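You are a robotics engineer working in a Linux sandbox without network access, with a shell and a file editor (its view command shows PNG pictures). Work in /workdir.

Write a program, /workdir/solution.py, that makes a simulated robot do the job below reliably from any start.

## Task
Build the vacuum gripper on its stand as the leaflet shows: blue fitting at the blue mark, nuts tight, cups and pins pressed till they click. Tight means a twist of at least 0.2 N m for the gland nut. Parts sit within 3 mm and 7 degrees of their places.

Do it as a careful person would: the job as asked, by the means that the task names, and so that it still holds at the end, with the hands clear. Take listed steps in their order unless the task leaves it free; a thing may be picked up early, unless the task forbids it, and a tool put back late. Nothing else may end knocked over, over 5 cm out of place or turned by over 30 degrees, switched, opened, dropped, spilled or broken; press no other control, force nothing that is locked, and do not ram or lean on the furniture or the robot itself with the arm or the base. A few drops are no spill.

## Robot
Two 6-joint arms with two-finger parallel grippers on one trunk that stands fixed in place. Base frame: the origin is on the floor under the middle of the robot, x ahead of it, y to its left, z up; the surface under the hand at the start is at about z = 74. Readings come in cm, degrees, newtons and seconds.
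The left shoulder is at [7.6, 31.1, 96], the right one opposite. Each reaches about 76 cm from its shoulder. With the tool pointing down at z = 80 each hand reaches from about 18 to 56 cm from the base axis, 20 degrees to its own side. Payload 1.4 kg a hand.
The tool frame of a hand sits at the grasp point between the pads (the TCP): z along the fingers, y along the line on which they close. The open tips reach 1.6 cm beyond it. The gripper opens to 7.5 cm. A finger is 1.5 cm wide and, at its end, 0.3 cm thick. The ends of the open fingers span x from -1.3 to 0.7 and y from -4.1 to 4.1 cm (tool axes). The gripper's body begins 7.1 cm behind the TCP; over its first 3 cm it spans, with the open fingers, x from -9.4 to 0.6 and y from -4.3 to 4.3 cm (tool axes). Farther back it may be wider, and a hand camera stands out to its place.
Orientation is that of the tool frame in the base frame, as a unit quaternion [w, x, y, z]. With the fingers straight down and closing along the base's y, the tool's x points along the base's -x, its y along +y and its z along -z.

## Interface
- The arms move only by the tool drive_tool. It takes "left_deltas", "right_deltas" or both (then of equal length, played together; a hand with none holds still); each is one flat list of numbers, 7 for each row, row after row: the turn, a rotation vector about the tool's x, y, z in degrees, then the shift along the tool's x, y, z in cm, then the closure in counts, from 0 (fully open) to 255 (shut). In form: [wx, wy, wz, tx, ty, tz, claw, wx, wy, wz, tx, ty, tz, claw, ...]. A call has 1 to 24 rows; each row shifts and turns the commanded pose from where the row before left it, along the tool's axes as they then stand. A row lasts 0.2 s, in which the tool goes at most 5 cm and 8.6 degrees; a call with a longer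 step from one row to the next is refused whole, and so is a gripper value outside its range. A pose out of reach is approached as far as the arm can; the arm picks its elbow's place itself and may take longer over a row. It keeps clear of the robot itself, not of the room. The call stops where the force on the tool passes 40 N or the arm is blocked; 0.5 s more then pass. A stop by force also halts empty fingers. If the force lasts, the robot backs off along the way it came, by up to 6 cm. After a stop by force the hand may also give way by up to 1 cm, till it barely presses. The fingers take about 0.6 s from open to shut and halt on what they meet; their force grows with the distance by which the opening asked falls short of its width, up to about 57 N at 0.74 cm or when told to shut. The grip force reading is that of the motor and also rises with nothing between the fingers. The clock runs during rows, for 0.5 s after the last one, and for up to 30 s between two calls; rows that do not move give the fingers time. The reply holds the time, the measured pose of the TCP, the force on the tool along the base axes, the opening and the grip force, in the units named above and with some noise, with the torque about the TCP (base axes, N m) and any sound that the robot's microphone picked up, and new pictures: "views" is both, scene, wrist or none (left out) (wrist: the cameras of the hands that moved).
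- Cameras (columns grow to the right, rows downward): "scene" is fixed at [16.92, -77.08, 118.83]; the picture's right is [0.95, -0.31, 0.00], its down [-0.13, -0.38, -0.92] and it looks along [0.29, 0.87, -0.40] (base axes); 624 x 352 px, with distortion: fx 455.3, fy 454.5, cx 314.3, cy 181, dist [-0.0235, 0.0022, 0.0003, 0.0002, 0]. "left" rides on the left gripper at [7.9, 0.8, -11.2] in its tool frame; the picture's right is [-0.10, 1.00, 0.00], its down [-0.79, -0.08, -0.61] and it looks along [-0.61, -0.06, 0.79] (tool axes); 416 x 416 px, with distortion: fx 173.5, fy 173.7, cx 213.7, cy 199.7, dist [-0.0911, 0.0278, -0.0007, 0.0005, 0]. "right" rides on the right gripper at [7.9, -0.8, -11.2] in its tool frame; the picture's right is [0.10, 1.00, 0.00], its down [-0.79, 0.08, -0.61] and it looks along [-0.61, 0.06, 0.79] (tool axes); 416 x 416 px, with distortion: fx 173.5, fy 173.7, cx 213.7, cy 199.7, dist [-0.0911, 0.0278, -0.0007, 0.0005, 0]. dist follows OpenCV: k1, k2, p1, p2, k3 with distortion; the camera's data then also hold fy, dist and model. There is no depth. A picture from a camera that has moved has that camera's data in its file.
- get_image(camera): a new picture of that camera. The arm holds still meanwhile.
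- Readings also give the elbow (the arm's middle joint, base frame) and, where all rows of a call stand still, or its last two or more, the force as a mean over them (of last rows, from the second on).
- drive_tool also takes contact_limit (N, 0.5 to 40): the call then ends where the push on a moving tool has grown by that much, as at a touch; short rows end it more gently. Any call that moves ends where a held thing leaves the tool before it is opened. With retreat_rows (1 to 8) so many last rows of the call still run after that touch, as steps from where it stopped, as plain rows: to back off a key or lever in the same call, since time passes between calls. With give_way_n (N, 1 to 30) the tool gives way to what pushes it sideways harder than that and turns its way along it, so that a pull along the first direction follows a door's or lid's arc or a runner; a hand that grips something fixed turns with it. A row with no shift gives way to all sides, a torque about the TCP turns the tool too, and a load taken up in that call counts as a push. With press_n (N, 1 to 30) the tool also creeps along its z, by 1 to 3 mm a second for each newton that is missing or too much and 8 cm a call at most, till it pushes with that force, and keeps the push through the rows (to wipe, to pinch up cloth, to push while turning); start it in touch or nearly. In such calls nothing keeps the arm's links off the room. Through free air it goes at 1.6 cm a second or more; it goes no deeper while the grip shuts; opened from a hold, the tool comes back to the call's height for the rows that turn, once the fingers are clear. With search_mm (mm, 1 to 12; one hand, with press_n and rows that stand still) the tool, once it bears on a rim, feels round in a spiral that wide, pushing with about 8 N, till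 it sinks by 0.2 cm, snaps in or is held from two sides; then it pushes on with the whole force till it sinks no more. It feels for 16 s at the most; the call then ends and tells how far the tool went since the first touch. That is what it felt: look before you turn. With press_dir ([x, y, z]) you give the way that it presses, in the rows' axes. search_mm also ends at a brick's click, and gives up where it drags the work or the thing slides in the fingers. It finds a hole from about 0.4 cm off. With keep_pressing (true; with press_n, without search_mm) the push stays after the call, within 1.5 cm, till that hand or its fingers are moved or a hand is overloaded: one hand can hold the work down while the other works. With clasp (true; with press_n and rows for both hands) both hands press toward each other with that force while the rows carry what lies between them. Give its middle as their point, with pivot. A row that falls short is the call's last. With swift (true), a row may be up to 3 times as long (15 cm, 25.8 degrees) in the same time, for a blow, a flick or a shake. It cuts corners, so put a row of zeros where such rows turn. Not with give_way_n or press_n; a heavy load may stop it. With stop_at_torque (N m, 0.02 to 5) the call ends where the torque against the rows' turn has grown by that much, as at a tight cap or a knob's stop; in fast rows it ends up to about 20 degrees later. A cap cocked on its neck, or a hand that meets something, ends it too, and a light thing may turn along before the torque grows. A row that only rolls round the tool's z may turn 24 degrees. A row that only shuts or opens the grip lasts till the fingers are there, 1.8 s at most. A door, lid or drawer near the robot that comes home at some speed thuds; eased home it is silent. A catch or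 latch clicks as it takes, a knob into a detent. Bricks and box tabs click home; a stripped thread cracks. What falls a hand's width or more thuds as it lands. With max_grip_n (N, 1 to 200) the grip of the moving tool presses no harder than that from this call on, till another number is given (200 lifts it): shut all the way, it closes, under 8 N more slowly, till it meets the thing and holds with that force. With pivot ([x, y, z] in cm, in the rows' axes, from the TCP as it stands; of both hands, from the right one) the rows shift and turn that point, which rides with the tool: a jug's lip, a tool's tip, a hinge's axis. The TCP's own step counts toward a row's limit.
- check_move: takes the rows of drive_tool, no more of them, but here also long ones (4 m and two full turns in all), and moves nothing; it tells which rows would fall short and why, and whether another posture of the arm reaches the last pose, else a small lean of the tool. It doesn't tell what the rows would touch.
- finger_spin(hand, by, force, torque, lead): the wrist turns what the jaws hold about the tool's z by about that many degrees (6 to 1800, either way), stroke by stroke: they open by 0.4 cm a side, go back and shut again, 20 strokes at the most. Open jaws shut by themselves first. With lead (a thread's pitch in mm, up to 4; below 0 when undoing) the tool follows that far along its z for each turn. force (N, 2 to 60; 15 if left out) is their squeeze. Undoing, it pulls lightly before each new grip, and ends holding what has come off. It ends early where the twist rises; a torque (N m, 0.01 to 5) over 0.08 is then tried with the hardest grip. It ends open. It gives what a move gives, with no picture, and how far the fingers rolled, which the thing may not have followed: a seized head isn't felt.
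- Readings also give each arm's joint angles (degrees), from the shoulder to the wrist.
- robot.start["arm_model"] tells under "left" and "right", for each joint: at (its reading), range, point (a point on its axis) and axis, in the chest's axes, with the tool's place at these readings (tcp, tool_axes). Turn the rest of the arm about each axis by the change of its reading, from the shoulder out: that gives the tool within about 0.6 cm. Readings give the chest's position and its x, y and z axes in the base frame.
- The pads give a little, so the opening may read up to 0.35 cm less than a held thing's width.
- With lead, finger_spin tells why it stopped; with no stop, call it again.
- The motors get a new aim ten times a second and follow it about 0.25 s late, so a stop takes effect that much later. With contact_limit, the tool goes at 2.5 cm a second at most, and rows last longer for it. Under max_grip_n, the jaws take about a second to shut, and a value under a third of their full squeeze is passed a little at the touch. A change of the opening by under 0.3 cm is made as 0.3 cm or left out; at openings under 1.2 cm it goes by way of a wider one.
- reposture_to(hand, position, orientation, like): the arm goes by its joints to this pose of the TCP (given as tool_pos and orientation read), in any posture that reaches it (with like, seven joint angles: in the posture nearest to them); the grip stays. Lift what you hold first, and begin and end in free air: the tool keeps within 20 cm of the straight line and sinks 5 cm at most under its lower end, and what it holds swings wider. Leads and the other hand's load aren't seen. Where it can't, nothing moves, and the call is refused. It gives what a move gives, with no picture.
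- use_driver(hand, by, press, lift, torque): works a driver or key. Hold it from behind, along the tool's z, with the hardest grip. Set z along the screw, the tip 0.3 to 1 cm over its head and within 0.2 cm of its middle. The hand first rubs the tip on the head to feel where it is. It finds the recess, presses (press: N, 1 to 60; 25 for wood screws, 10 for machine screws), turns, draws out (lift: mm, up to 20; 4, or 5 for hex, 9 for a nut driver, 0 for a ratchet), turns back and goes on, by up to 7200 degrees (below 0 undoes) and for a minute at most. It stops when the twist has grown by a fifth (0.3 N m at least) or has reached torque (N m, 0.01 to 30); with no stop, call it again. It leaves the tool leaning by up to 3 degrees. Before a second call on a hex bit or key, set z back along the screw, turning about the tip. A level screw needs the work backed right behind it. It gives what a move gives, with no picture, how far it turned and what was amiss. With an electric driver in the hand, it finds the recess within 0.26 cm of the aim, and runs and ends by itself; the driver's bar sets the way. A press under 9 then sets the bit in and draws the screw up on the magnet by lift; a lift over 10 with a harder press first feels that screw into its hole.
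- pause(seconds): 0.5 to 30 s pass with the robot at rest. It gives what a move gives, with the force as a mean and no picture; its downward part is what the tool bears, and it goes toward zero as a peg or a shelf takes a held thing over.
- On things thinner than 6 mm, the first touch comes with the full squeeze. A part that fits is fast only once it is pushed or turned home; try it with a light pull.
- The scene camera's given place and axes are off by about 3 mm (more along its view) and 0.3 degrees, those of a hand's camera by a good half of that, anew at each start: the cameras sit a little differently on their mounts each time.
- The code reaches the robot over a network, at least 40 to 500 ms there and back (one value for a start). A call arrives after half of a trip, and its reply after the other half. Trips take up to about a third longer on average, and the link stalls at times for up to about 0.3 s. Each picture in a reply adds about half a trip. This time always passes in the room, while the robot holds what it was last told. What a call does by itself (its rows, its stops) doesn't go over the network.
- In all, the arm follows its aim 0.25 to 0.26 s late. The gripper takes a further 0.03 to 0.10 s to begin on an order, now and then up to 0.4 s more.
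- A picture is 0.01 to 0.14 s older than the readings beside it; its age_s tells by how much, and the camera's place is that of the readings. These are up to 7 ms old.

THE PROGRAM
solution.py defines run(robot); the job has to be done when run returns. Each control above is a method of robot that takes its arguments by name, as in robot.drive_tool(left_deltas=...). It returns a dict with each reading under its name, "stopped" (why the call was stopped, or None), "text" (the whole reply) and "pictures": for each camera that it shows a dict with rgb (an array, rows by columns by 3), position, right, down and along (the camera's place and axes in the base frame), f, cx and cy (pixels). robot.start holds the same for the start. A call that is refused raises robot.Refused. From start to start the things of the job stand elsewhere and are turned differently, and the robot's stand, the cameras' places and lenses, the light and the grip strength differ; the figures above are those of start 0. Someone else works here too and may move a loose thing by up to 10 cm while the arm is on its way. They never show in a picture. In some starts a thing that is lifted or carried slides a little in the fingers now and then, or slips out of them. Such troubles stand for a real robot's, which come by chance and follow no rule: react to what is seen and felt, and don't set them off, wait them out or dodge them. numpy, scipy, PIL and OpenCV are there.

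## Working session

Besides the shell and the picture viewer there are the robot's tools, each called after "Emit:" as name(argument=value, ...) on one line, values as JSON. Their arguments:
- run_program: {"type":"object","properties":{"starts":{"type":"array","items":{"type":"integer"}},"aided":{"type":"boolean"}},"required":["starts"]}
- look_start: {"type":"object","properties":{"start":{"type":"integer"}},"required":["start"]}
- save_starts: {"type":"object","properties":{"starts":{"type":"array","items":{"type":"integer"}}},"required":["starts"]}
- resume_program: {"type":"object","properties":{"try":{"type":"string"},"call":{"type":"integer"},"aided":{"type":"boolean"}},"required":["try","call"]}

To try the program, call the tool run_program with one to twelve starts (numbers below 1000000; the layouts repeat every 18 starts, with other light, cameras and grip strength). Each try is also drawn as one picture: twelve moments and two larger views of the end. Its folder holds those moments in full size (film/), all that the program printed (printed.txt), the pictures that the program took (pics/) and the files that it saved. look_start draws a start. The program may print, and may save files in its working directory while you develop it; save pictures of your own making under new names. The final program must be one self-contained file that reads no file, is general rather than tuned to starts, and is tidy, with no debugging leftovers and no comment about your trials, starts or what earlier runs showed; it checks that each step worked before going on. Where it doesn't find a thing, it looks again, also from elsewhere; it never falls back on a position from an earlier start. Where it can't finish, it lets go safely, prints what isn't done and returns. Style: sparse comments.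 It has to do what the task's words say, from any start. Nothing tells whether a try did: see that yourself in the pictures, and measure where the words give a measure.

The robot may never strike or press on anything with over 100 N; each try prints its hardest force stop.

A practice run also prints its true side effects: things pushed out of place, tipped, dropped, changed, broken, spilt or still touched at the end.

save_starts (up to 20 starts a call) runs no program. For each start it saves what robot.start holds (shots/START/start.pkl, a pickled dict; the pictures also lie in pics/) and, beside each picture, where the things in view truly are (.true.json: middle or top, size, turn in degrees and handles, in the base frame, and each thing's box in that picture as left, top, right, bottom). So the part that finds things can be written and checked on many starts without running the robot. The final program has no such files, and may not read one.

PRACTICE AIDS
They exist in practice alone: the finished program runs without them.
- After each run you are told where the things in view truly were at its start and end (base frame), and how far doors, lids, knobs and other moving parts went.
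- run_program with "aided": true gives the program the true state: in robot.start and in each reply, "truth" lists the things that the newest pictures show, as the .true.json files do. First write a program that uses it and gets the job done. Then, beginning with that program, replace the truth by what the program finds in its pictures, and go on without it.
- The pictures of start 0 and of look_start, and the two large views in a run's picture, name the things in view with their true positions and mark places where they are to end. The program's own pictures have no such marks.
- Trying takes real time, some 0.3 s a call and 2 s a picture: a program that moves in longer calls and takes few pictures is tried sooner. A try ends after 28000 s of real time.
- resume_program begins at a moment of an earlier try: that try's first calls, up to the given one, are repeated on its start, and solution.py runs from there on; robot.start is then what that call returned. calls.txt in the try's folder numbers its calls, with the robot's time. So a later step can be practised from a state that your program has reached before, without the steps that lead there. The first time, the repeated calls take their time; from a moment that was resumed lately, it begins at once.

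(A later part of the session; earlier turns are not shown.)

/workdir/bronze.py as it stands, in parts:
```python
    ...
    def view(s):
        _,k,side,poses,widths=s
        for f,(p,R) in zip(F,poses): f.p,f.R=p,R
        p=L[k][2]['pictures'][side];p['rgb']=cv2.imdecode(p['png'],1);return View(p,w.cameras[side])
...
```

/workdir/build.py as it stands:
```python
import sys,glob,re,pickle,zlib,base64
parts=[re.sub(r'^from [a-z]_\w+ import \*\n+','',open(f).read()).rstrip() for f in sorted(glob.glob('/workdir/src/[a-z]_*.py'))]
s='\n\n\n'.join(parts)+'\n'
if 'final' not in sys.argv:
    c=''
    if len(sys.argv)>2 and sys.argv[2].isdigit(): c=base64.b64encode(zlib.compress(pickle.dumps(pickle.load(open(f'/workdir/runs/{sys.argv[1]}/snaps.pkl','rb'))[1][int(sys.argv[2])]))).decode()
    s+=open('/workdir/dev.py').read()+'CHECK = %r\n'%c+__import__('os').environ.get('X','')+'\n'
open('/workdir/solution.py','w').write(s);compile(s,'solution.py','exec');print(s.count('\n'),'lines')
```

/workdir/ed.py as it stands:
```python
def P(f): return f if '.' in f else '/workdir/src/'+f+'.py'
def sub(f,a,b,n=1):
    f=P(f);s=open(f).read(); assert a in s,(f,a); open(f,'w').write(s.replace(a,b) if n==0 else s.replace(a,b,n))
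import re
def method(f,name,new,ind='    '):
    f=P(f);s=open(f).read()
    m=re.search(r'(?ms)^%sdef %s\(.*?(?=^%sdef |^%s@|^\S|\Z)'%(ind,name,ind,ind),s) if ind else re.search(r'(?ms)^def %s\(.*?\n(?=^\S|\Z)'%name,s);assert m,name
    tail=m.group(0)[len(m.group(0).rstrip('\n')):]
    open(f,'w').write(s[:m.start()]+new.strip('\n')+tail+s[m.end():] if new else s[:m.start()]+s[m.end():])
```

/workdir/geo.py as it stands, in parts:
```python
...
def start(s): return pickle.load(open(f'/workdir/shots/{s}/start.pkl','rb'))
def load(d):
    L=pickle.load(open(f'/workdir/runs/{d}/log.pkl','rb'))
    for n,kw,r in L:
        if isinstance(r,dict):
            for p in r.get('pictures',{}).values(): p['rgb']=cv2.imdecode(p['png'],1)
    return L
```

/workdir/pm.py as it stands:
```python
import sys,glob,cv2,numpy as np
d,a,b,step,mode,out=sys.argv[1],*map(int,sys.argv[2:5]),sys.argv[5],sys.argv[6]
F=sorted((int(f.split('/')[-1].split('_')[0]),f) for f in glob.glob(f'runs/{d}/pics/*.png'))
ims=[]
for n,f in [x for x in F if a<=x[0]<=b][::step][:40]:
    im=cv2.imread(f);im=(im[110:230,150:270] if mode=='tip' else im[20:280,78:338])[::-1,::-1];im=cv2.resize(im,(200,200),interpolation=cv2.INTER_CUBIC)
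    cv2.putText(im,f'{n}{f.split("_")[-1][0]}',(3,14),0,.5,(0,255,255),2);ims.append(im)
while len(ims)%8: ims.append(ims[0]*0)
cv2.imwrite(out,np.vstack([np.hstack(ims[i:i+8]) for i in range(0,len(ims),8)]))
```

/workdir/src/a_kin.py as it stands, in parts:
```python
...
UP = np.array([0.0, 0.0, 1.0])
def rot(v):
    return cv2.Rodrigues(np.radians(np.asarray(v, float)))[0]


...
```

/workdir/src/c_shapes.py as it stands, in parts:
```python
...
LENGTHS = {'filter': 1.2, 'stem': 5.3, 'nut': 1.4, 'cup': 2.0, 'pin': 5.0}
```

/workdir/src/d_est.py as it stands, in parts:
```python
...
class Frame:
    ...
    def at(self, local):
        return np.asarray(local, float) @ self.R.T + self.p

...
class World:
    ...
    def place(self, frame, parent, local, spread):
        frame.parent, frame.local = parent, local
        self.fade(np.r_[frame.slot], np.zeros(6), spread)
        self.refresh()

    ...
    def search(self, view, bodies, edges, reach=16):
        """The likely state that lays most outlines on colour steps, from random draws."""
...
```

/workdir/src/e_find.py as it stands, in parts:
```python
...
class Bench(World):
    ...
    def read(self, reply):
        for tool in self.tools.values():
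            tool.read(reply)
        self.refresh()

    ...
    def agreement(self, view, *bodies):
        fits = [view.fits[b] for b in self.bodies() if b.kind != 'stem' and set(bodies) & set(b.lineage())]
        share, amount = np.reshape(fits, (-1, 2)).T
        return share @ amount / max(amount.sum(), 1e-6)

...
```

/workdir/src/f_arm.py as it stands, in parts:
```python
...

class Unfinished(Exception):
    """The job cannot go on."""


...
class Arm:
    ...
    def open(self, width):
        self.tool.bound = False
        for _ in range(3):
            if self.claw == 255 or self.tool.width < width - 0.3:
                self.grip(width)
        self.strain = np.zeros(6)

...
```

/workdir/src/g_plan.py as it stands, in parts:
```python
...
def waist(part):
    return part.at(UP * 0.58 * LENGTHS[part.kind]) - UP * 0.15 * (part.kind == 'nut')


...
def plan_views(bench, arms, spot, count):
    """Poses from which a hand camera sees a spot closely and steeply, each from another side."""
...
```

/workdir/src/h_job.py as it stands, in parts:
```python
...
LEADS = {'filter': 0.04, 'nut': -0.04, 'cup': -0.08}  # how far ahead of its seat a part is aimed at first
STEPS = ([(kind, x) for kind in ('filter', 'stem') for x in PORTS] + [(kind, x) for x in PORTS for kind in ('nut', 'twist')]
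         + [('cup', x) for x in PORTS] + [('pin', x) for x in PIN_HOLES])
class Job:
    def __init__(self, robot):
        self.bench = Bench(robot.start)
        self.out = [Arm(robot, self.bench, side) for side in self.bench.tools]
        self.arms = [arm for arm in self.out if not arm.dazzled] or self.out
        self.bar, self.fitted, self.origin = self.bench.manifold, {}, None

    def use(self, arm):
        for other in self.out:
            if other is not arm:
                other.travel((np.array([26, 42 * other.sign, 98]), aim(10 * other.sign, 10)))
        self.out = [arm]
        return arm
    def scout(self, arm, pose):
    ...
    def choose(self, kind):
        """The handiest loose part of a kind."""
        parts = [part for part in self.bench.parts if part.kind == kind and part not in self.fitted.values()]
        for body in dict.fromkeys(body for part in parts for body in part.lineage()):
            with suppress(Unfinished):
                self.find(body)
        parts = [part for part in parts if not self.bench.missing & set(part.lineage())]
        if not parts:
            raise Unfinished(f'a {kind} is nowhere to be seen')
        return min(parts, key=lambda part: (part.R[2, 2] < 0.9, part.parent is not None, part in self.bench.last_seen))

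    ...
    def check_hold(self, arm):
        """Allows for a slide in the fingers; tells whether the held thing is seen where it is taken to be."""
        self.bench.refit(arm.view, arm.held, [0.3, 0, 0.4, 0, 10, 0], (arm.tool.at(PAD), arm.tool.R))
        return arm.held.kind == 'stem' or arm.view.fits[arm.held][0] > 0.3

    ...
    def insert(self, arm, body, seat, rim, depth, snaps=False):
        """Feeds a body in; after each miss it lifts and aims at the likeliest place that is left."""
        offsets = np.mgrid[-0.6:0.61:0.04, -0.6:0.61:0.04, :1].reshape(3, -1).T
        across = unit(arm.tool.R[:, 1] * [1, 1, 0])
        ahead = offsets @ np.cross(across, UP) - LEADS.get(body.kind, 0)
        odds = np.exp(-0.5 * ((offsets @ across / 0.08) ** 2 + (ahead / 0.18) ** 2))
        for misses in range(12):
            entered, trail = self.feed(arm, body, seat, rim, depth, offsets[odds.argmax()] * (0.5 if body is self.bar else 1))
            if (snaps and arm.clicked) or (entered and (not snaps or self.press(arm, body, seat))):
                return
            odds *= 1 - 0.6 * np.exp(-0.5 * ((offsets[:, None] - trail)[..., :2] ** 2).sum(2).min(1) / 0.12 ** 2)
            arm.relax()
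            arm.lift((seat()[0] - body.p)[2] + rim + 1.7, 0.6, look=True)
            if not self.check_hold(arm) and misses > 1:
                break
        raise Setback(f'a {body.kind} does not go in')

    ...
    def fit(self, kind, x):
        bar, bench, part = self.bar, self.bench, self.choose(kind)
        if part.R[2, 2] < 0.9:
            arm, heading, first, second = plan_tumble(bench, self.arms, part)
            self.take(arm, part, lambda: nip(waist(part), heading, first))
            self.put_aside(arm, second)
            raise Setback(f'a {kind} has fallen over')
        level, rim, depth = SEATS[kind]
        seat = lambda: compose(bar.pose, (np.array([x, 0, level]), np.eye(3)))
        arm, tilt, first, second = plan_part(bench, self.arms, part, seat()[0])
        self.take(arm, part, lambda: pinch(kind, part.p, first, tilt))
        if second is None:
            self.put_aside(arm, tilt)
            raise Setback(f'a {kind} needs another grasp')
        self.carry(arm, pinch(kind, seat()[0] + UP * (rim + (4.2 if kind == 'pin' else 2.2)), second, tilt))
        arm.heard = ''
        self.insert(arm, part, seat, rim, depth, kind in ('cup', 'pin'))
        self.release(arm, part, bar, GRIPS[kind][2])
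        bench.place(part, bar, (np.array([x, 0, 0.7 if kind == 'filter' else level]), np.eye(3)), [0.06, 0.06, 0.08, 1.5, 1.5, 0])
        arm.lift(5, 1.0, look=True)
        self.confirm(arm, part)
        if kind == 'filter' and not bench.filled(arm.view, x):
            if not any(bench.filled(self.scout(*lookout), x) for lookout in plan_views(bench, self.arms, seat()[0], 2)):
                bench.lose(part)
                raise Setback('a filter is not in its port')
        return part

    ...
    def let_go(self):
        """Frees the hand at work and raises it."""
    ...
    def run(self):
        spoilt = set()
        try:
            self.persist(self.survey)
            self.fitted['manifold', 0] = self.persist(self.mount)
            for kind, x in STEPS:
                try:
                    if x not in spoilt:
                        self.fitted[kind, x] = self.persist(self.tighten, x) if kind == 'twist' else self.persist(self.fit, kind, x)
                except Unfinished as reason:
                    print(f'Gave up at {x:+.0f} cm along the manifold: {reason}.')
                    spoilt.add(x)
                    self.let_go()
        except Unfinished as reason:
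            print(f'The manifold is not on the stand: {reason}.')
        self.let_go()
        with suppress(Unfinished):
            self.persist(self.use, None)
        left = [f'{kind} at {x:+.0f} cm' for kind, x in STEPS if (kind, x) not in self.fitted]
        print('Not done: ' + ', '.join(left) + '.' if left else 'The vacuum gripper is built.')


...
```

```bash
cd /workdir && cat > /tmp/e.py <<'EOF'
import sys; sys.path.insert(0,'/workdir')
from ed import *
sub('f_arm','''class Unfinished(Exception):
    """The job cannot go on."""
''','''class Abandoned(Exception):
    """The job cannot go on."""


class Unfinished(Exception):
    """A step cannot be done."""
''')
sub('h_job','''STEPS = (''','''PATIENCE = 2200  # seconds after which a failed step is not tried again
STEPS = (''')
sub('h_job','''self.bench.manifold, {}, None
''','''self.bench.manifold, {}, None
        self.begun, self.suspects = robot.start['clock'], set()

    @property
    def overdue(self):
        return max(arm.reply['clock'] for arm in self.arms) > self.begun + PATIENCE
''')
sub('h_job','''        for misses in range(12):''','''        for misses in range(5 if body in self.suspects else 12):''')
sub('h_job','''            if not self.check_hold(arm) and misses > 1:''','''            if (not self.check_hold(arm) or self.overdue) and misses > 1:''')
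sub('h_job','''        if part.R[2, 2] < 0.9:
            arm, heading''','''        if part in self.suspects and part.R[2, 2] > 0.9:
            bench.place(part, None, (2 * waist(part) - part.p, part.R @ rot([180, 0, 0])), [0.2, 0.2, 0.02, 0.5, 0.5, 0])
        self.suspects.discard(part)
        if part.R[2, 2] < 0.9:
            arm, heading''')
sub('h_job','''        arm.heard = ''
        self.insert(arm, part, seat, rim, depth, kind in ('cup', 'pin'))
''','''        arm.heard = ''
        if kind == 'nut' and part in bench.last_seen:
            self.suspects.add(part)  # a fallen nut that will not go on is taken to be upside down
        self.insert(arm, part, seat, rim, depth, kind in ('cup', 'pin'))
        self.suspects.discard(part)
''')
method('h_job','persist','''
    def check_manifold(self):
        """Ends the job if the manifold is no longer seen on the stand."""
        lookouts = plan_views(self.bench, self.arms, self.bar.p + UP * 3, 3)
        views = (self.scout(*lookout) for lookout in lookouts)
        if lookouts and all(max(view.fits[self.bar][0], self.bench.agreement(view, self.bar)) < 0.3 for view in views):
            raise Abandoned('the manifold has left the stand')

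    def persist(self, step, *arguments):
        for arm in self.arms:
            arm.setbacks = []
        for failures in range(1, 11):
            try:
                return step(*arguments)
            except Setback as setback:
                reason = setback
                for arm in self.out:
                    arm.setbacks.append(arm.tool.q)
                self.let_go()
            if self.overdue:
                raise Abandoned(reason)
            if self.fitted and failures % 2 == 0:
                with suppress(Setback):
                    self.check_manifold()
        raise Unfinished(reason)
''')
sub('h_job','''            print(f'The manifold is not on the stand: {reason}.')
''','''            print(f'The manifold is not on the stand: {reason}.')
        except Abandoned as reason:
            print(f'Stopped: {reason}.')
''')
sub('h_job','''        with suppress(Unfinished):
            self.persist(self.use, None)''','''        with suppress(Unfinished, Abandoned):
            self.persist(self.use, None)''')
EOF
python /tmp/e.py && python build.py final && grep -n "last_seen" src/*.py; grep -n -A14 "^def waist\|^def plan_views" src/g_plan.py; grep -n -A14 "def agreement\|def place" src/*.py; grep -n "fits" src/d_est.py src/e_find.py src/b_vis.py; grep -n "nut" src/c_shapes.py; python -c "
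import pickle,glob
s=pickle.load(open(glob.glob('shots/*/start.pkl')[0],'rb'));print(list(s), s['clock'])"; grep -n "clock" dev.py | head -5; python pm.py 035 620 900 12 full /tmp/m.png 2>&1 | tail -2; ls runs | tail -14
```

```text
1729 lines
src/e_find.py:22:        self.missing, self.last_seen, self.mat = set(self.large), {}, np.zeros(SPOTS.shape[:2])
src/e_find.py:104:        self.last_seen[body] = body.p
src/g_plan.py:83:    bother = 3 if part.kind == 'filter' and part not in bench.last_seen else 50
src/h_job.py:66:        near = bench.last_seen.get(body, np.array([45, 0, TABLE]))
src/h_job.py:88:        return min(parts, key=lambda part: (part.R[2, 2] < 0.9, part.parent is not None, part in self.bench.last_seen))
src/h_job.py:275:        if kind == 'nut' and part in bench.last_seen:
26:def waist(part):
27-    return part.at(UP * 0.58 * LENGTHS[part.kind]) - UP * 0.15 * (part.kind == 'nut')
28-
29-
30-def lowest(bodies):
31-    return min(b.at(surface(s) if isinstance(s, Cone) else s.points)[:, 2].min() for b in bodies for s in b.solids)
32-
33-
34-class Site:
35-    """The surroundings of one place of work, for judging hand poses there."""
36-
37-    def __init__(self, bench, centre, work=None):
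38-        points = np.vstack([b.at(surface(s)) for b in bench.large + bench.parts if b is not work for s in b.solids])
39-        self.shut = work and GRIPS[work.kind][1]
40-        self.points = points[np.linalg.norm(points[:, :2] - centre[:2], axis=1) < 23]
--
97:def plan_views(bench, arms, spot, count):
98-    """Poses from which a hand camera sees a spot closely and steeply, each from another side."""
99-    site, options, chosen = Site(bench, spot), [], []
100-    for arm, heading, tilt, height, ahead in product(arms, range(-120, 121, 30), (-12, 5, 22), (9, 15), (-1, 5)):
101-        pose = np.r_[spot[:2], TABLE + height] + rz(heading)[:, 0] * ahead, aim(heading, tilt)
102-        eye = pose[0] + pose[1] @ EYE
103-        rays = spot + np.array([[0.8, 0, 0.6], [-0.8, 0, 0.6], [0, 0.8, 0.6], [0, -0.8, 0.6], [0, 0, 0.6]]) - eye
104-        hidden = cast(bench.large + bench.parts, eye, unit(rays))[0] < np.linalg.norm(rays, axis=1) - 1
105-        cost = site.cost(arm, pose, 7.5, 0) + 2 * hidden.sum() + height / 3 + np.linalg.norm(rays[4, :2]) / 3
106-        if site.clearance(pose, 7.5) > 1.5 and cost < np.inf:
107-            options.append((cost, unit(rays[4]), arm, pose))
108-    for _ in range(min(count, len(options))):
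109-        costs = [o[0] + sum(8 * np.exp(-np.square((o[1] - c[1]) / 0.3).sum()) + 4 * (o[2] is not c[2]) for c in chosen) for o in options]
110-        chosen.append(options.pop(np.argmin(costs)))
111-    return [option[2:] for option in chosen]
src/d_est.py:135:    def place(self, frame, parent, local, spread):
src/d_est.py-136-        frame.parent, frame.local = parent, local
src/d_est.py-137-        self.fade(np.r_[frame.slot], np.zeros(6), spread)
src/d_est.py-138-        self.refresh()
src/d_est.py-139-
src/d_est.py-140-    def loosen(self, frame, spread, about=None):
src/d_est.py-141-        A = np.linalg.solve(frame.jacobian, adjoint(*(about or frame.pose))) * spread
src/d_est.py-142-        self.P[frame.slot, frame.slot] += A @ A.T
src/d_est.py-143-
src/d_est.py-144-    def relative(self, frame, other):
src/d_est.py-145-        return np.linalg.solve(adjoint(*frame.pose), frame.full_jacobian() - (other.full_jacobian() if other else 0))
src/d_est.py-146-
src/d_est.py-147-    def attach(self, frame, parent):
src/d_est.py-148-        T = np.eye(len(self.x))
src/d_est.py-149-        T[frame.slot] = self.relative(frame, parent)
--
src/e_find.py:78:    def agreement(self, view, *bodies):
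src/e_find.py-79-        fits = [view.fits[b] for b in self.bodies() if b.kind != 'stem' and set(bodies) & set(b.lineage())]
src/e_find.py-80-        share, amount = np.reshape(fits, (-1, 2)).T
src/e_find.py-81-        return share @ amount / max(amount.sum(), 1e-6)
src/e_find.py-82-
src/e_find.py-83-    def acquire(self, view, body):
src/e_find.py-84-        """Finds a thing on the table afresh; keeps the result only where its whole outline fits."""
src/e_find.py-85-        score, (p, R) = self.locate(view, body)
src/e_find.py-86-        saved, best = self.save(), (0.72, None, view.fits)
src/e_find.py-87-        corners = np.array([[x, y, 1.0] for x in (0.9, -0.9) for y in (0.8, -0.8)]) * body.solids[0].points.max(0)
src/e_find.py-88-        for along in (0, -1.2, 1.2, -2.4, 2.4) if score > 0.35 else ():
src/e_find.py-89-            self.restore(saved)
src/e_find.py-90-            self.place(body, None, (p + R[:, 0] * along, R), [10, 10, 0.01, 0.03, 0.03, 30])
src/e_find.py-91-            self.expect(body, view.camera, compose(invert(view.camera.pose), body.pose), [1.2, 1.2, 99, 99, 99, 4])
src/e_find.py-92-            self.observe(view)
src/d_est.py:217:        H, fits = np.zeros_like(self.P), {}
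src/d_est.py:232:                    fits[body] = (trust * np.exp(-0.5 * (misfit / 0.8) ** 2)) @ edges['weight'][own] / amount, amount
src/d_est.py:234:                    weight *= reach > 2 or fits[body][0] > 0.25
src/d_est.py:243:        view.fits = defaultdict(lambda: (0.0, 0.0), fits)
src/e_find.py:79:        fits = [view.fits[b] for b in self.bodies() if b.kind != 'stem' and set(bodies) & set(b.lineage())]
src/e_find.py:80:        share, amount = np.reshape(fits, (-1, 2)).T
src/e_find.py:84:        """Finds a thing on the table afresh; keeps the result only where its whole outline fits."""
src/e_find.py:86:        saved, best = self.save(), (0.72, None, view.fits)
src/e_find.py:94:            fit = min(view.fits[body][0], self.agreement(view, body)) + 0.1 * (body is self.manifold)
src/e_find.py:96:                best = fit, self.save(), view.fits
src/e_find.py:98:        view.p, view.R, view.fits = *view.camera.pose, best[2]
src/e_find.py:156:        """Finds a lost part afresh from its guesses in two pictures; keeps the result only where its outline fits."""
src/e_find.py:166:            score += view.fits[part][0] / 2 + 0.03 * part.R[2, 2]
src/e_find.py:187:        """Lets a body that fits badly move by about the spread, and keeps that where it fits clearly better."""
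src/e_find.py:188:        saved, fits = self.save(), view.fits
src/e_find.py:189:        if fits[body][0] < 0.55 and body.kind != 'stem':
src/e_find.py:192:            if view.fits[body][0] < max(fits[body][0] + 0.2, 0.5):
src/e_find.py:194:                view.p, view.R, view.fits = *view.camera.pose, fits
src/e_find.py:200:        shown = sorted((b for b in self.large if view.fits[b][1] > 20), key=lambda b: -view.fits[b][1])
67:    'nut': turned('brass', (0, 1.3), (1.4, 1.3)) + [Cone(1.4, 1.402, 0.44, 0.44, 'hole', 0.3), Cone(-0.002, 0, 0.78, 0.78, 'hole', 0.3)],
74:    'board': [(kind, x, y, 0.8) for kind, y in (('nut', -2.8), ('cup', 3.0)) for x in (-7.2, -2.4, 2.4, 7.2)]}
77:RESTS = {'filter': [(0, 0), (90, 0.455)], 'stem': [(95, 0.8)], 'nut': [(0, 0), (180, 1.4), (90, 1.3)],
80:LENGTHS = {'filter': 1.2, 'stem': 5.3, 'nut': 1.4, 'cup': 2.0, 'pin': 5.0}
['stopped', 'text', 'clock', 'left_tool_pos', 'left_orientation', 'left_ft_force', 'left_wrist_torque', 'left_gripper_width', 'left_grasp_force', 'left_joint angles', 'left_elbow', 'right_tool_pos', 'right_orientation', 'right_ft_force', 'right_wrist_torque', 'right_gripper_width', 'right_grasp_force', 'right_joint angles', 'right_elbow', 'chest position', 'chest axes', 'pictures', 'arm_model'] 0.0
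46:        extra = {k: v for k, v in r.items() if not k.startswith(('left', 'right', 'chest', 'clock', 'text', 'stopped', 'pict', 'truth', 'arm_model'))}
           ~~~~~~~~~~~~~~~^^^^^^^^^^^^^^^^^^^^^^^^^^^^^^^^^^^^^^^
ValueError: need at least one array to concatenate
033_start2016
034_start122
035_start123
035_start124
035_start125
035_start126
035_start127
035_start128
035_start129
035_start130
035_start131
035_start132
035_start133
035_start134
```

```bash
cd /workdir && python - <<'EOF'
from ed import *
sub('h_job','(2 * waist(part) - part.p, part.R','(part.at(UP * LENGTHS[kind]), part.R')
EOF
python build.py final; grep -n "clock" dev.py src/*.py | head; cat pm.py; python pm.py 035_start127 640 880 12 full /tmp/m.png 2>&1 | tail -2; grep -n -i "stop\|force" runs/035_start127/calls.txt | head -12 | cut -c1-220; sed -n 700,703p runs/035_start127/calls.txt | cut -c1-300; for r in runs/035_start*; do echo $r $(wc -l < $r/calls.txt) $(tail -1 $r/calls.txt | cut -c1-30) $(stat -c %y $r/calls.txt | cut -c12-19) $(stat -c %y $r/pics/$(ls $r/pics | head -1) | cut -c12-19); done
```

```text
1729 lines
dev.py:46:        extra = {k: v for k, v in r.items() if not k.startswith(('left', 'right', 'chest', 'clock', 'text', 'stopped', 'pict', 'truth', 'arm_model'))}
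src/h_job.py:19:        self.begun, self.suspects = robot.start['clock'], set()
src/h_job.py:23:        return max(arm.reply['clock'] for arm in self.arms) > self.begun + PATIENCE
import sys,glob,cv2,numpy as np
d,a,b,step,mode,out=sys.argv[1],*map(int,sys.argv[2:5]),sys.argv[5],sys.argv[6]
F=sorted((int(f.split('/')[-1].split('_')[0]),f) for f in glob.glob(f'runs/{d}/pics/*.png'))
ims=[]
for n,f in [x for x in F if a<=x[0]<=b][::step][:40]:
    im=cv2.imread(f);im=(im[110:230,150:270] if mode=='tip' else im[20:280,78:338])[::-1,::-1];im=cv2.resize(im,(200,200),interpolation=cv2.INTER_CUBIC)
    cv2.putText(im,f'{n}{f.split("_")[-1][0]}',(3,14),0,.5,(0,255,255),2);ims.append(im)
while len(ims)%8: ims.append(ims[0]*0)
cv2.imwrite(out,np.vstack([np.hstack(ims[i:i+8]) for i in range(0,len(ims),8)]))
700 1554.3 s get_image
701 1557.4 s drive_tool
702 1558.6 s drive_tool
703 1559.5 s drive_tool
runs/035_start123 633 633 1563.2 s drive_tool 00:00:00 00:00:00
runs/035_start124 644 644 1579.6 s drive_tool 00:00:00 00:00:00
runs/035_start125 757 757 1727.8 s drive_tool 00:00:00 00:00:00
runs/035_start126 620 620 1651.0 s drive_tool 00:00:00 00:00:00
runs/035_start127 9479 9479 21551.1 s drive_tool 00:00:00 00:00:00
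runs/035_start128 641 641 1568.7 s drive_tool 00:00:00 00:00:00
runs/035_start129 698 698 1524.7 s drive_tool 00:00:00 00:00:00
runs/035_start130 612 612 1471.6 s drive_tool 00:00:00 00:00:00
runs/035_start131 618 618 1373.5 s drive_tool 00:00:00 00:00:00
runs/035_start132 716 716 1744.1 s drive_tool 00:00:00 00:00:00
runs/035_start133 6795 6795 10485.7 s drive_tool 00:00:00 00:00:00
runs/035_start134 692 692 1462.5 s drive_tool 00:00:00 00:00:00
```

View /tmp/m.png

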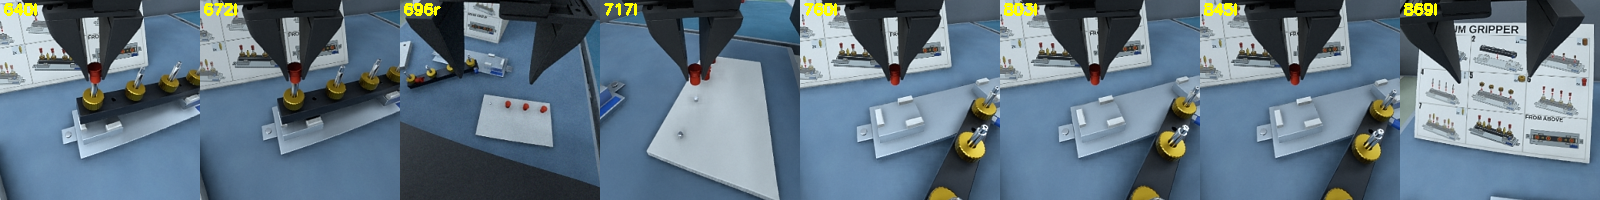

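```bash
cd /workdir && python pm.py 035_start127 545 600 1 full /tmp/a.png; python pm.py 035_start127 655 697 1 full /tmp/b.png; python -c "
import cv2,numpy as np
cv2.imwrite('/tmp/m.png',np.vstack([cv2.imread('/tmp/a.png'),cv2.imread('/tmp/b.png')]))"; sed -n 552,580p runs/035_start127/calls.txt | tr '\n' ';'; grep -h -o "heard[^,}]*" runs/033_start*/printed.txt | sort | uniq -c | sort -rn | head; ls runs/033_start2016; grep -n -B8 -A3 "snap\|click" runs/033_start2016/printed.txt | head -60 | cut -c1-220
```

```text
552 1228.5 s drive_tool;553 1228.6 s get_image;554 1232.3 s drive_tool;555 1232.4 s get_image;556 1235.4 s drive_tool;557 1236.5 s drive_tool;558 1239.4 s drive_tool;559 1240.5 s drive_tool;560 1243.8 s drive_tool;561 1245.0 s drive_tool;562 1247.0 s drive_tool;563 1247.1 s get_image;564 1250.9 s drive_tool;565 1251.0 s get_image;566 1254.1 s drive_tool;567 1255.3 s drive_tool;568 1257.8 s drive_tool;569 1259.0 s drive_tool;570 1262.0 s drive_tool;571 1263.1 s drive_tool;572 1265.1 s drive_tool;573 1267.1 s drive_tool;574 1267.2 s get_image;575 1270.3 s drive_tool;576 1271.5 s drive_tool;577 1274.4 s drive_tool;578 1275.5 s drive_tool;579 1278.4 s drive_tool;580 1280.4 s drive_tool;calls.txt
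film
film.png
log.pkl
o.txt
pics
printed.txt
snaps.pkl
solution.py
```

View /tmp/m.png

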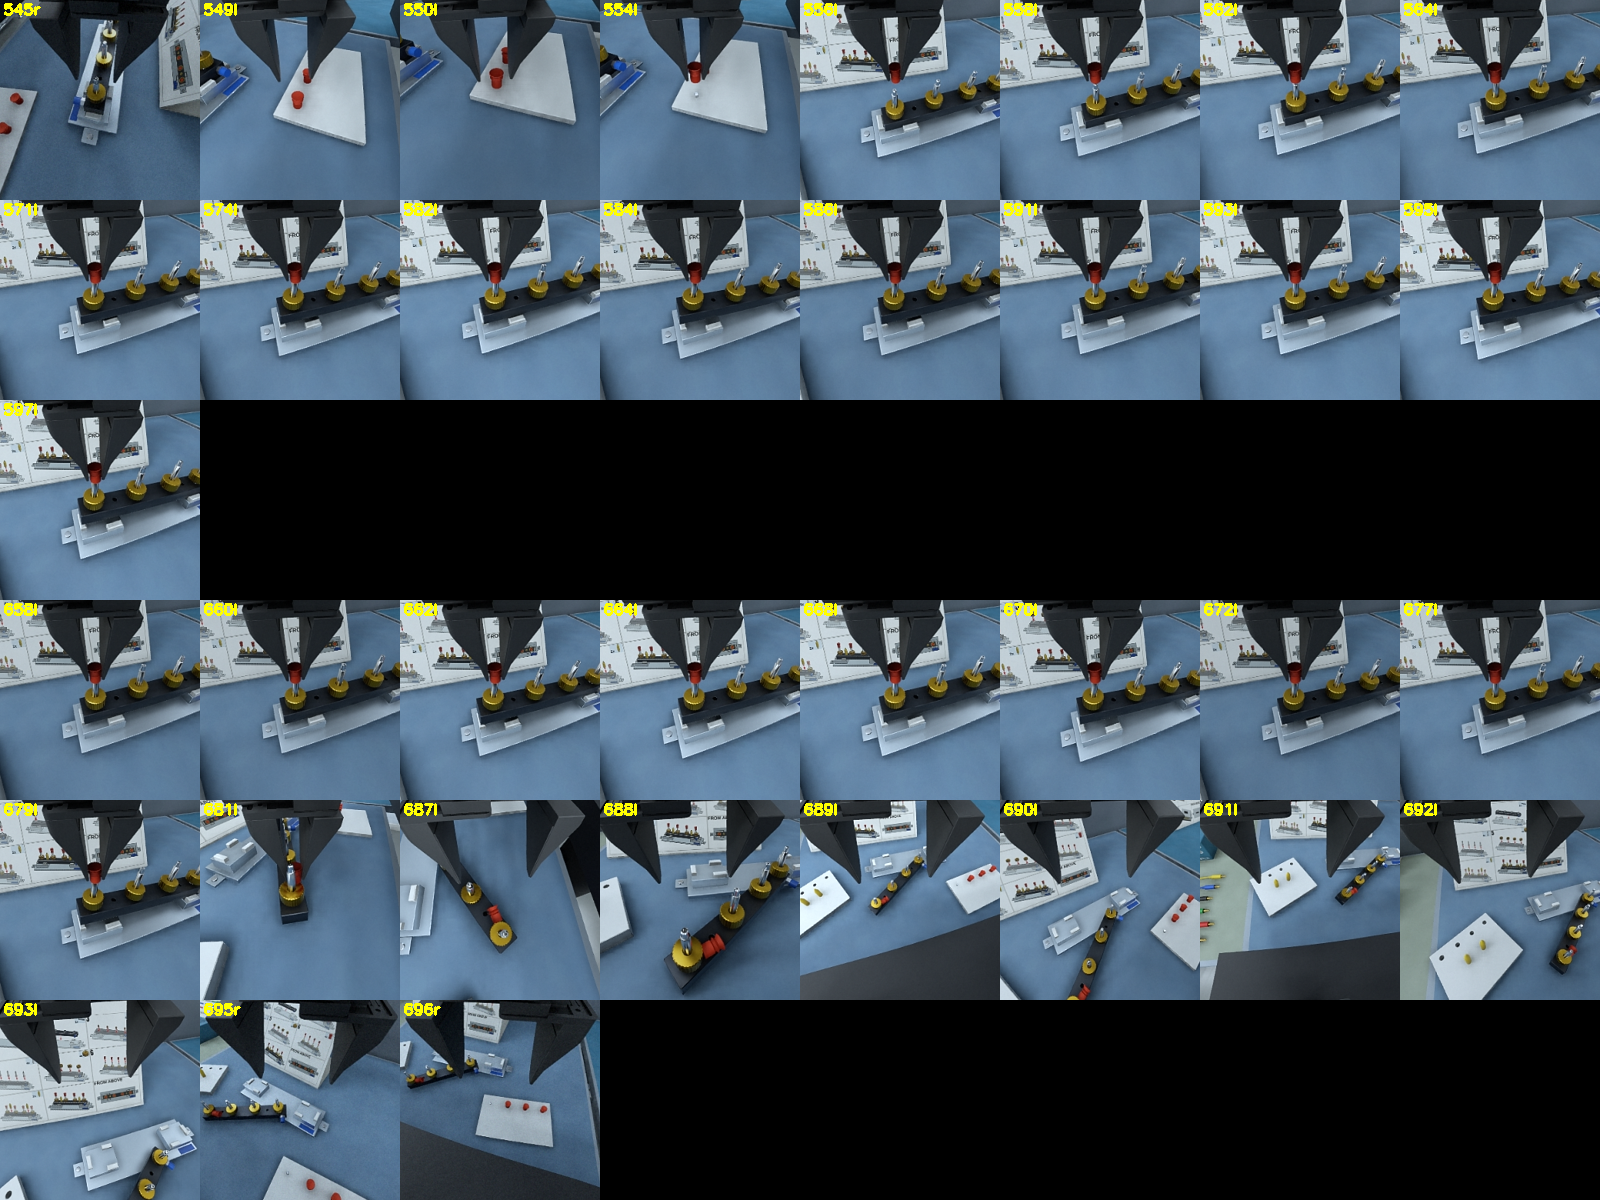

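```bash
cd /workdir && sed -n 140,175p src/f_arm.py; sed -n 30,110p dev.py | cut -c1-200; grep -n -i "cup" runs/033_start2016/o.txt | head -30 | cut -c1-200
```

```text
    def aloft(self, pose):
        """The pose, raised until the hand and what it holds are over all things on the table."""
        carried = self.bench.bodies(self.tool)
        top = max(b.at(surface(s))[:, 2].max() for b in self.bench.large + self.bench.parts if b not in carried for s in b.solids)
        points = [(b.at(surface(s)) - self.tool.p) @ self.tool.R for b in carried for s in b.solids]
        low = (np.vstack(points + [h.points for h in hand_hulls(4)]) @ pose[1][2]).min() + pose[0][2]
        return raised(pose, max(top + 2 + 2 * (self.held is self.bench.manifold) - low, 0))

    def travel(self, pose, **options):
        """Rises, swings across by the joints and comes down on the pose."""
        rise, fall = ([self.joints(p) for p in [end] + between(end, self.aloft(end), 1.6, 6)] for end in (self.tool.pose, pose))
        for n in range(1, 99):
            path = np.linspace(rise[-1], fall[-1], n + 1)
            if all(len(between(*map(self.kin.forward, pair), 3.5, 7)) == 1 for pair in zip(path, path[1:])):
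                break
        across = [self.joints(self.aloft(self.tool.pose_at(q))) for q in path[1:-1]]
        return self.drive(rise[1:] + across + fall[::-1], hold=1, **options)

    def grip(self, width, force=200, **options):
        self.claw = float(np.clip(255 * (1 - width / 7.5), 0, 255))
        self.send([], hold=1 + (width == 0), max_grip_n=force, **options)

    def open(self, width):
        self.tool.bound = False
        for _ in range(3):
            if self.claw == 255 or self.tool.width < width - 0.3:
                self.grip(width)
        self.strain = np.zeros(6)

    def creep(self, point, shift, turn, rows, force=0.0, **options):
        """A small move of a point that rides with the hand: sideways first and without the wrist, whose play is large."""
        J = self.rates(point)
        aside = np.linalg.solve(J, np.r_[0, 0, 0, turn]) + np.r_[np.linalg.solve(J[:3, :3], shift * [1, 1, 0]), 0, 0, 0]
        down = np.linalg.solve(J, np.eye(6)[2]) * shift[2] + self.WHOLE_GIVE * self.torques(-UP * force)
        return self.drive([self.tool.q + aside * min(i / 2, 1) + down * i / rows for i in range(1, rows + 1)], **options)
    t = min(T, key=lambda t: np.linalg.norm(t['centre'] - c)); d = t['centre'] - c
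    return '' if np.linalg.norm(d) > 4 else '~' + _f(b.world.stand.R.T @ d, 1) + 'y%d t%d' % (t['yaw'], t['tilt'])
def _lost(b, r):
    if b.kind not in LENGTHS: return ''
    C = [p.at([0, 0, LENGTHS[b.kind] / 2]) for p in b.world.parts if p.kind == b.kind]
    return ' '.join(_f(t['centre'], 1) + 'y%d t%d' % (t['yaw'], t['tilt']) for t in r.get('truth') or [] if t['name'].endswith(b.kind) and np.linalg.norm(np.array(C) - t['centre'], axis=1).min() > 1.3
_run = run
def run(robot):
    rec = Rec(robot); t0 = _tm.time(); jobs = []; focus = []; seen = []
    read0, digest0, init0 = Bench.read, Bench.digest, Job.__init__
    def read(w, r):
        read0(w, r)
        kw = rec.log[-1][1]; side = 'left' if 'left_deltas' in kw else 'right'; t = w.tools[side]
        held = [b for b in w.bodies() if b.parent is t]
        if held: focus[:] = held
        rows = np.reshape(kw.get(side + '_deltas', []), (-1, 7))
        extra = {k: v for k, v in r.items() if not k.startswith(('left', 'right', 'chest', 'clock', 'text', 'stopped', 'pict', 'truth', 'arm_model'))}
        rec.say(rec.n(), side[0], '%dr' % len(rows), *['%s=%s' % (k[:7], v) for k, v in kw.items() if not k.endswith(('deltas', 'dir', 'views')) and v != 200], *([_rel(b) for b in held] or [_f(t.p)]),
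                'F' + _f(r.get(side + '_mean force', r[side + '_ft_force']), 0), 'T%.2f' % r[side + '_wrist_torque'][2], 'w%.2f/%d' % (t.width, r[side + '_grasp_force']), (r['stopped'] or '')[:110], e
    def snap(w, v):
        rec.snaps.append((rec.n(), len(rec.log) - 1, v.camera.parent.side, [f.pose for f in w.frames], [t.width for t in w.tools.values()]))
    def digest(w, v, *a, **k):
        t = v.camera.parent; p0 = t.p - w.stand.p; o = digest0(w, v, *a, **k); snap(w, v)
        rec.say('    look', _f(t.p - w.stand.p - p0), *['%s%d/%d' % (b.kind[0], 100 * v.fits[b][0], v.fits[b][1]) for b in w.large if v.fits[b][1] > 15], *[_rel(b) + '%d/%d' % (100 * v.fits[b][0], v.f
        return o
    def recover(w, v, part, *a):
        recover0(w, v, part, *a); snap(w, v)
        if part not in w.missing: rec.say('!! found', part.kind, _f(part.at(UP * LENGTHS[part.kind] / 2), 1), _f(part.R[:, 2]), '@%d' % rec.n(), _tru(part, rec.log[-1][2]))
    recover0, Bench.recover = Bench.recover, recover
    def init(j, *a):
        init0(j, *a); jobs.append(j)
        if CHECK:
            c = _pk.loads(_zl.decompress(_b64.b64decode(CHECK))); w = j.bench; F = w.frames; rec.base = c['n']
            w.restore((c['x'], c['P'], [(None if i is None else F[i], l) for i, l in c['links']])); w.missing = {F[i] for i in c['missing']}
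            w.mat = c.get('mat', w.mat); j.fitted = {k: F[i] for k, i in c['fitted'].items()}; j.out = {a for a in j.arms if a.side in c['out']}
            for a, cl in zip(j.arms, c['claws']): a.claw = cl
    def traced(name, f):
        def g(j, *a, **k):
            w = j.bench; F = w.frames
            key = {'survey': ('manifold', 0), 'mount': ('manifold', 0), 'tighten': ('twist', *a[:1]), 'fit': a}.get(name)
            if key in j.fitted: return j.fitted[key]
            if name in CHECKPOINTS:
                rec.checks[rec.n()] = dict(n=rec.n(), mat=w.mat.copy(), x=w.x.copy(), P=w.P.copy(), links=[(F.index(f.parent) if f.parent else None, f.local) for f in F], missing=[F.index(b) for b in 
                                           fitted={k: F.index(v) for k, v in j.fitted.items()}, out=[a.side for a in j.out if a], claws=[a.claw for a in j.arms])
            rec.say('>>', name, *[getattr(x, 'side', None) or getattr(x, 'kind', None) or (x if isinstance(x, (str, int, float)) else '.') for x in a], '@%d' % rec.n(), '%ds' % (_tm.time() - t0))
            try: return f(j, *a, **k)
            except Exception as e:
                if not hasattr(e, 'said'): e.said = 1; rec.say('!!', name, type(e).__name__, e, '@%d' % rec.n())
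                raise
        return g
    old = dict(vars(Job))
    Bench.read, Bench.digest, Job.__init__ = read, digest, init
    for name, f in old.items():
        if callable(f) and name not in QUIET: setattr(Job, name, traced(name, f))
    try: _run(rec)
    except Exception: print(_tb.format_exc()[-60:]); rec.say(_tb.format_exc())
    finally:
        Bench.read, Bench.digest, Bench.recover = read0, digest0, recover0
        for name, f in old.items():
            if callable(f): setattr(Job, name, f)
        rec.say('END', '%ds' % (_tm.time() - t0), *[_rel(b) for b in jobs[0].fitted.values()]); rec.out.close()
        _pk.dump(rec.log, open('log.pkl', 'wb')); _pk.dump((rec.snaps, rec.checks), open('snaps.pkl', 'wb'))
QUIET = ('__init__', 'use', 'hold', 'run', 'steer', 'misfit', 'carrying', 'reach', 'release', 'confirm', 'lookouts', 'persist', 'find', 'insert', 'carry', 'align', 'choose')
LIMIT = 1300
CHECKPOINTS = ('fit', 'mount', 'tighten')
722:>> fit cup -9.23 @491 2171s
723:>> take right cup . @491 2179s
731:497 r 5r cup[20.59 3.13 1.60][-.3 -.9] F[1 -1 -5] T0.01 w1.39/6   ~[-.4 .3 .0]y-104 t6
732:    look [-.00 -.04 -.04] s90/63 b99/77 m54/22 cup[20.63 3.17 1.62][-.2 -1.1]68/18
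734:498 r 2r cup[20.69 3.09 1.76][-.4 -.6] F[-1 -0 -3] T0.01 w1.15/57   ~[-.4 .2 .1]y-104 t5
735:499 r 17r cup[-9.17 .28 9.87][.7 -.9] F[-7 -7 -1] T0.04 w1.13/56   ~[-.6 .0 .1]y-75 t6
736:    look [-.19 .21 .04] s95/29 r94/49 m89/39 cup[-9.42 .07 9.94][.8 -.9]72/16
738:>> feed right cup . 0.9 0.6 . @499 2209s
739:500 r 4r cup[-9.22 .01 8.48][.9 -.9] F[5 6 1] T-0.02 w1.32/57   ~[-.3 .2 -.1]y-75 t5
740:501 r 3r cup[-9.17 -.05 7.69][1.1 -1.0] F[2 3 2] T-0.02 w1.43/56   ~[-.4 .3 -.0]y-74 t5
741:    look [.01 -.00 .02] s98/33 r98/40 m87/41 cup[-9.19 -.04 7.71][1.0 -.9]77/16
743:502 r 3r cup[-9.23 -.01 7.70][1.1 -1.0] F[1 2 2] T-0.01 w1.43/56   ~[-.3 .2 -.1]y-74 t5
744:503 r 7r cup[-9.20 .09 7.37][1.2 -1.1] F[0 0 4] T-0.02 w1.43/57   ~[-.4 .3 -.0]y-74 t5
745:504 r 7r cup[-9.30 .14 7.34][1.5 -1.4] F[-2 -3 9] T0.08 w1.43/57   ~[-.2 .1 -.2]y-74 t5
746:    look [-.08 -.13 -.12] s98/35 r97/40 m83/41 cup[-9.17 .04 7.22][1.3 -1.2]85/19
747:506 r 2r cup[-9.07 .06 7.24][1.2 -1.1] F[-7 -7 -1] T-0.01 w1.41/57   ~[-.4 .2 .0]y-74 t5
748:507 r 3r cup[-9.26 .21 8.72][1.4 -1.3] F[0 2 -4] T-0.03 w1.41/56   ~[-.4 .1 -.1]y-74 t5
749:    look [-.05 .05 -.02] s98/30 r94/50 m88/41 cup[-9.32 .15 8.70][1.4 -1.3]83/19
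751:>> feed right cup . 0.9 0.6 . @507 2237s
752:508 r 1r cup[-8.95 -.23 8.55][1.0 -1.0] F[8 10 -1] T0.05 w1.41/56   ~[-.3 .3 -.0]y-74 t5
753:509 r 3r cup[-9.27 -.05 8.33][1.7 -1.6] F[1 1 3] T0.06 w1.41/56   ~[-.2 .4 .0]y-74 t5
754:    look [.09 -.06 .07] s98/31 r97/40 m84/41 cup[-9.22 .05 8.40][1.7 -1.7]86/19
756:510 r 3r cup[-9.16 .03 7.50][.8 -.7] F[-3 -5 1] T0.10 w1.41/57   ~[-.3 .2 -.1]y-74 t5
757:511 r 3r cup[-9.29 .06 7.73][1.0 -.9] F[5 6 1] T0.08 w1.41/57   ~[-.3 .3 -.1]y-74 t5
758:512 r 3r cup[-9.13 -.05 7.24][.9 -.8] F[7 8 2] T0.07 w1.41/56   ~[-.3 .3 -.1]y-74 t5
759:513 r 7r cup[-9.22 .00 7.06][1.2 -1.1] F[4 4 7] T0.05 w1.41/56   ~[-.3 .3 -.0]y-74 t5
760:    look [-.04 -.06 .00] s98/35 r92/41 m86/41 cup[-9.16 -.04 7.06][1.1 -1.0]92/19
761:515 r 7r cup[-9.15 .03 6.97][1.2 -.9] F[-8 -10 7] T0.04 w1.41/57   ~[-.3 .2 .1]y-74 t5
762:    look [-.03 .02 .06] s98/36 r97/39 m86/41 cup[-9.18 -.01 7.03][1.2 -.9]92/19
763:517 r 7r cup[-9.17 .07 6.62][1.5 -1.1] F[-2 -2 8] T-0.04 w1.41/56  {'heard': 'snap'} ~[-.3 .2 -.1]y-74 t5
```

```bash
cd /workdir && cat > /tmp/cups.py <<'EOF'
import glob,re,collections
cnt=collections.Counter()
for f in sorted(glob.glob('runs/0(25|26|28|33)_*/o.txt') or [x for r in ('025','026','028','033') for x in glob.glob(f'runs/{r}_*/o.txt')]):
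    s=open(f).read()
    for blk in re.split(r'(?m)^(?=>> fit )',s):
        if not blk.startswith('>> fit cup'): continue
        feeds=re.split(r'(?m)^(?=>> feed )',blk)[1:]
        cnt[len(feeds)]+=1
        out=[]
        for fd in feeds:
            pre=fd.split('>> press')[0].split('>> check_hold')
            pre=pre[1] if len(pre)>1 else pre[0]
            L=[l for l in pre.splitlines() if 'cup[' in l]
            last=None;F=0
            for i,l in enumerate(L):
                m=re.search(r'F\[(\S+) (\S+) (\S+)\]',l)
                if m: F=float(m[3])
                z=re.search(r'cup\[(\S+) (\S+) (\S+)\]',l)
                if F>=8 or 'snap' in l or last is None or (last[1]<8 and float(z[3])-6.3<last[0]): last=(round(float(z[3])-6.3,2),F)
            out.append(f"{last}{'P' if '>> press' in fd else ''}{'S' if 'snap' in fd or 'click' in fd else ''}")
        if len(feeds)>1: print(f[5:18],blk[11:17],*out)
print(cnt)
import numpy as np
fits=[]
for f in [x for r in ('028','033') for x in glob.glob(f'runs/{r}_*/o.txt')]:
    for blk in re.split(r'(?m)^(?=>> fit )',open(f).read()):
        if blk.startswith('>> fit cup'):
            fits+=[int(m[0]) for m in re.findall(r' m(\d+)/(\d+)',blk) if int(m[1])>25]
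print(np.percentile(fits,[0,1,5,50]))
EOF
python /tmp/cups.py; python - <<'EOF'
import pickle
L=pickle.load(open('/workdir/runs/033_start2016/log.pkl','rb'))
print([ (x[0], x[2].get('clock')) for x in L[:6]])
EOF
sed -n 186,217p src/e_find.py
```

```text
025_start72/o -9.23  (0.79, 9.0) (0.53, 10.0)PS
025_start78/o -9.23  (0.83, 10.0) (0.47, 10.0)PS
025_start78/o 9.23 @ (0.89, 11.0) (0.66, 9.0)PS
025_start86/o -3.08  (1.0, 10.0) (0.67, 9.0)PS
025_start86/o 9.23 @ (0.94, 8.0) (0.68, 10.0)PS
025_start87/o -9.23  (0.85, 16.0) (0.54, 8.0)PS
026_start104/ -9.23  (0.89, 10.0) (0.89, 10.0) (0.89, 10.0) (0.88, 11.0) (0.85, 12.0) (0.71, 9.0)PS
026_start104/ -3.08  (0.78, 9.0) (0.98, 9.0) (0.57, 13.0)PS
026_start81/o -9.23  (0.91, 10.0) (0.9, 9.0) (0.71, 10.0)PS
026_start85/o -3.08  (0.91, 10.0) (0.48, 11.0)PS
026_start89/o -9.23  (0.85, 10.0) (0.47, 12.0)PS
026_start89/o -3.08  (0.82, 16.0) (0.43, 13.0)PS
026_start94/o 9.23 @ (0.67, 11.0)P (0.34, 2.0)P (0.41, 4.0)P (0.23, 2.0)P (0.24, 4.0)P (0.23, 1.0)P (0.2, 4.0)P (0.41, 4.0)P (0.3, 3.0)P (0.54, 3.0)P (0.43, 3.0)P (0.3, 3.0)P
026_start97/o 9.23 @ (0.93, 14.0) (0.62, 10.0)PS
026_start98/o -9.23  (0.9, 13.0) (0.51, 12.0)PS
028_start105/ 9.23 @ (0.96, 10.0) (0.59, 9.0)PS
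028_start107/ -9.23  (0.92, 11.0) (0.36, 8.0)PS
028_start112/ -3.08  (0.74, 9.0) (0.55, 11.0)PS
028_start115/ -3.08  (0.89, 11.0) (0.57, 9.0)PS
028_start120/ 3.08 @ (0.74, 10.0) (0.94, 12.0) (0.66, 9.0)PS
028_start121/ -9.23  (0.74, 9.0) (0.54, 12.0)PS
033_start1004 3.08 @ (0.95, 8.0) (0.82, 9.0) (0.94, 10.0) (0.73, 10.0)PS
033_start1004 9.23 @ (0.7, 10.0) (0.56, 10.0) (0.63, 10.0) (0.62, 9.0)PS
033_start1130 -3.08  (0.78, 10.0) (0.57, 10.0)PS
033_start1130 3.08 @ (0.96, 10.0) (0.62, 10.0)PS
033_start1130 9.23 @ (0.74, 9.0) (0.71, 10.0)P (0.67, 9.0)PS
033_start2014 -3.08  (0.74, 9.0) (0.73, 9.0) (0.55, 12.0)PS
033_start2016 -9.23  (0.92, 9.0) (0.22, 8.0)S
Counter({1: 159, 2: 19, 0: 14, 3: 5, 4: 2, 6: 1, 12: 1})
[30.   45.03 65.15 84.  ]
[('start', 0.0), ('drive_tool', 1.9), ('drive_tool', 4.6), ('drive_tool', 21.4), ('drive_tool', 23.8), ('drive_tool', 28.2)]
    def refit(self, view, body, spread, about=None):
        """Lets a body that fits badly move by about the spread, and keeps that where it fits clearly better."""
        saved, fits = self.save(), view.fits
        if fits[body][0] < 0.55 and body.kind != 'stem':
            self.loosen(body, spread, about)
            self.observe(view, self.missing)
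            if view.fits[body][0] < max(fits[body][0] + 0.2, 0.5):
                self.restore(saved)
                view.p, view.R, view.fits = *view.camera.pose, fits

    def digest(self, view):
        """Takes a picture in. A thing that is not where it was is sought nearby."""
        saved = self.save()
        self.observe(view, self.missing)
        shown = sorted((b for b in self.large if view.fits[b][1] > 20), key=lambda b: -view.fits[b][1])
        for body in [b for b in shown if not b.parent]:
            if self.agreement(view, *shown) > 0.55:
                break
            self.restore(saved)
            view.p, view.R = view.camera.pose
            score, pose = self.locate(view, body)
            if score > 0.35:
                self.expect(body, view.camera, compose(invert(view.camera.pose), pose), [1, 1, 99, 99, 99, 4])
            self.observe(view, self.missing)
        for body in shown:
            if body is not self.stand and not body.parent and self.agreement(view, body) < 0.4:
                self.restore(saved)
                self.loosen(body, [1, 1, 0, 0, 0, 5])
                self.observe(view, self.missing)
                if self.agreement(view, body) < 0.7:
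                    self.restore(saved)
                    self.observe(view, self.missing)
```

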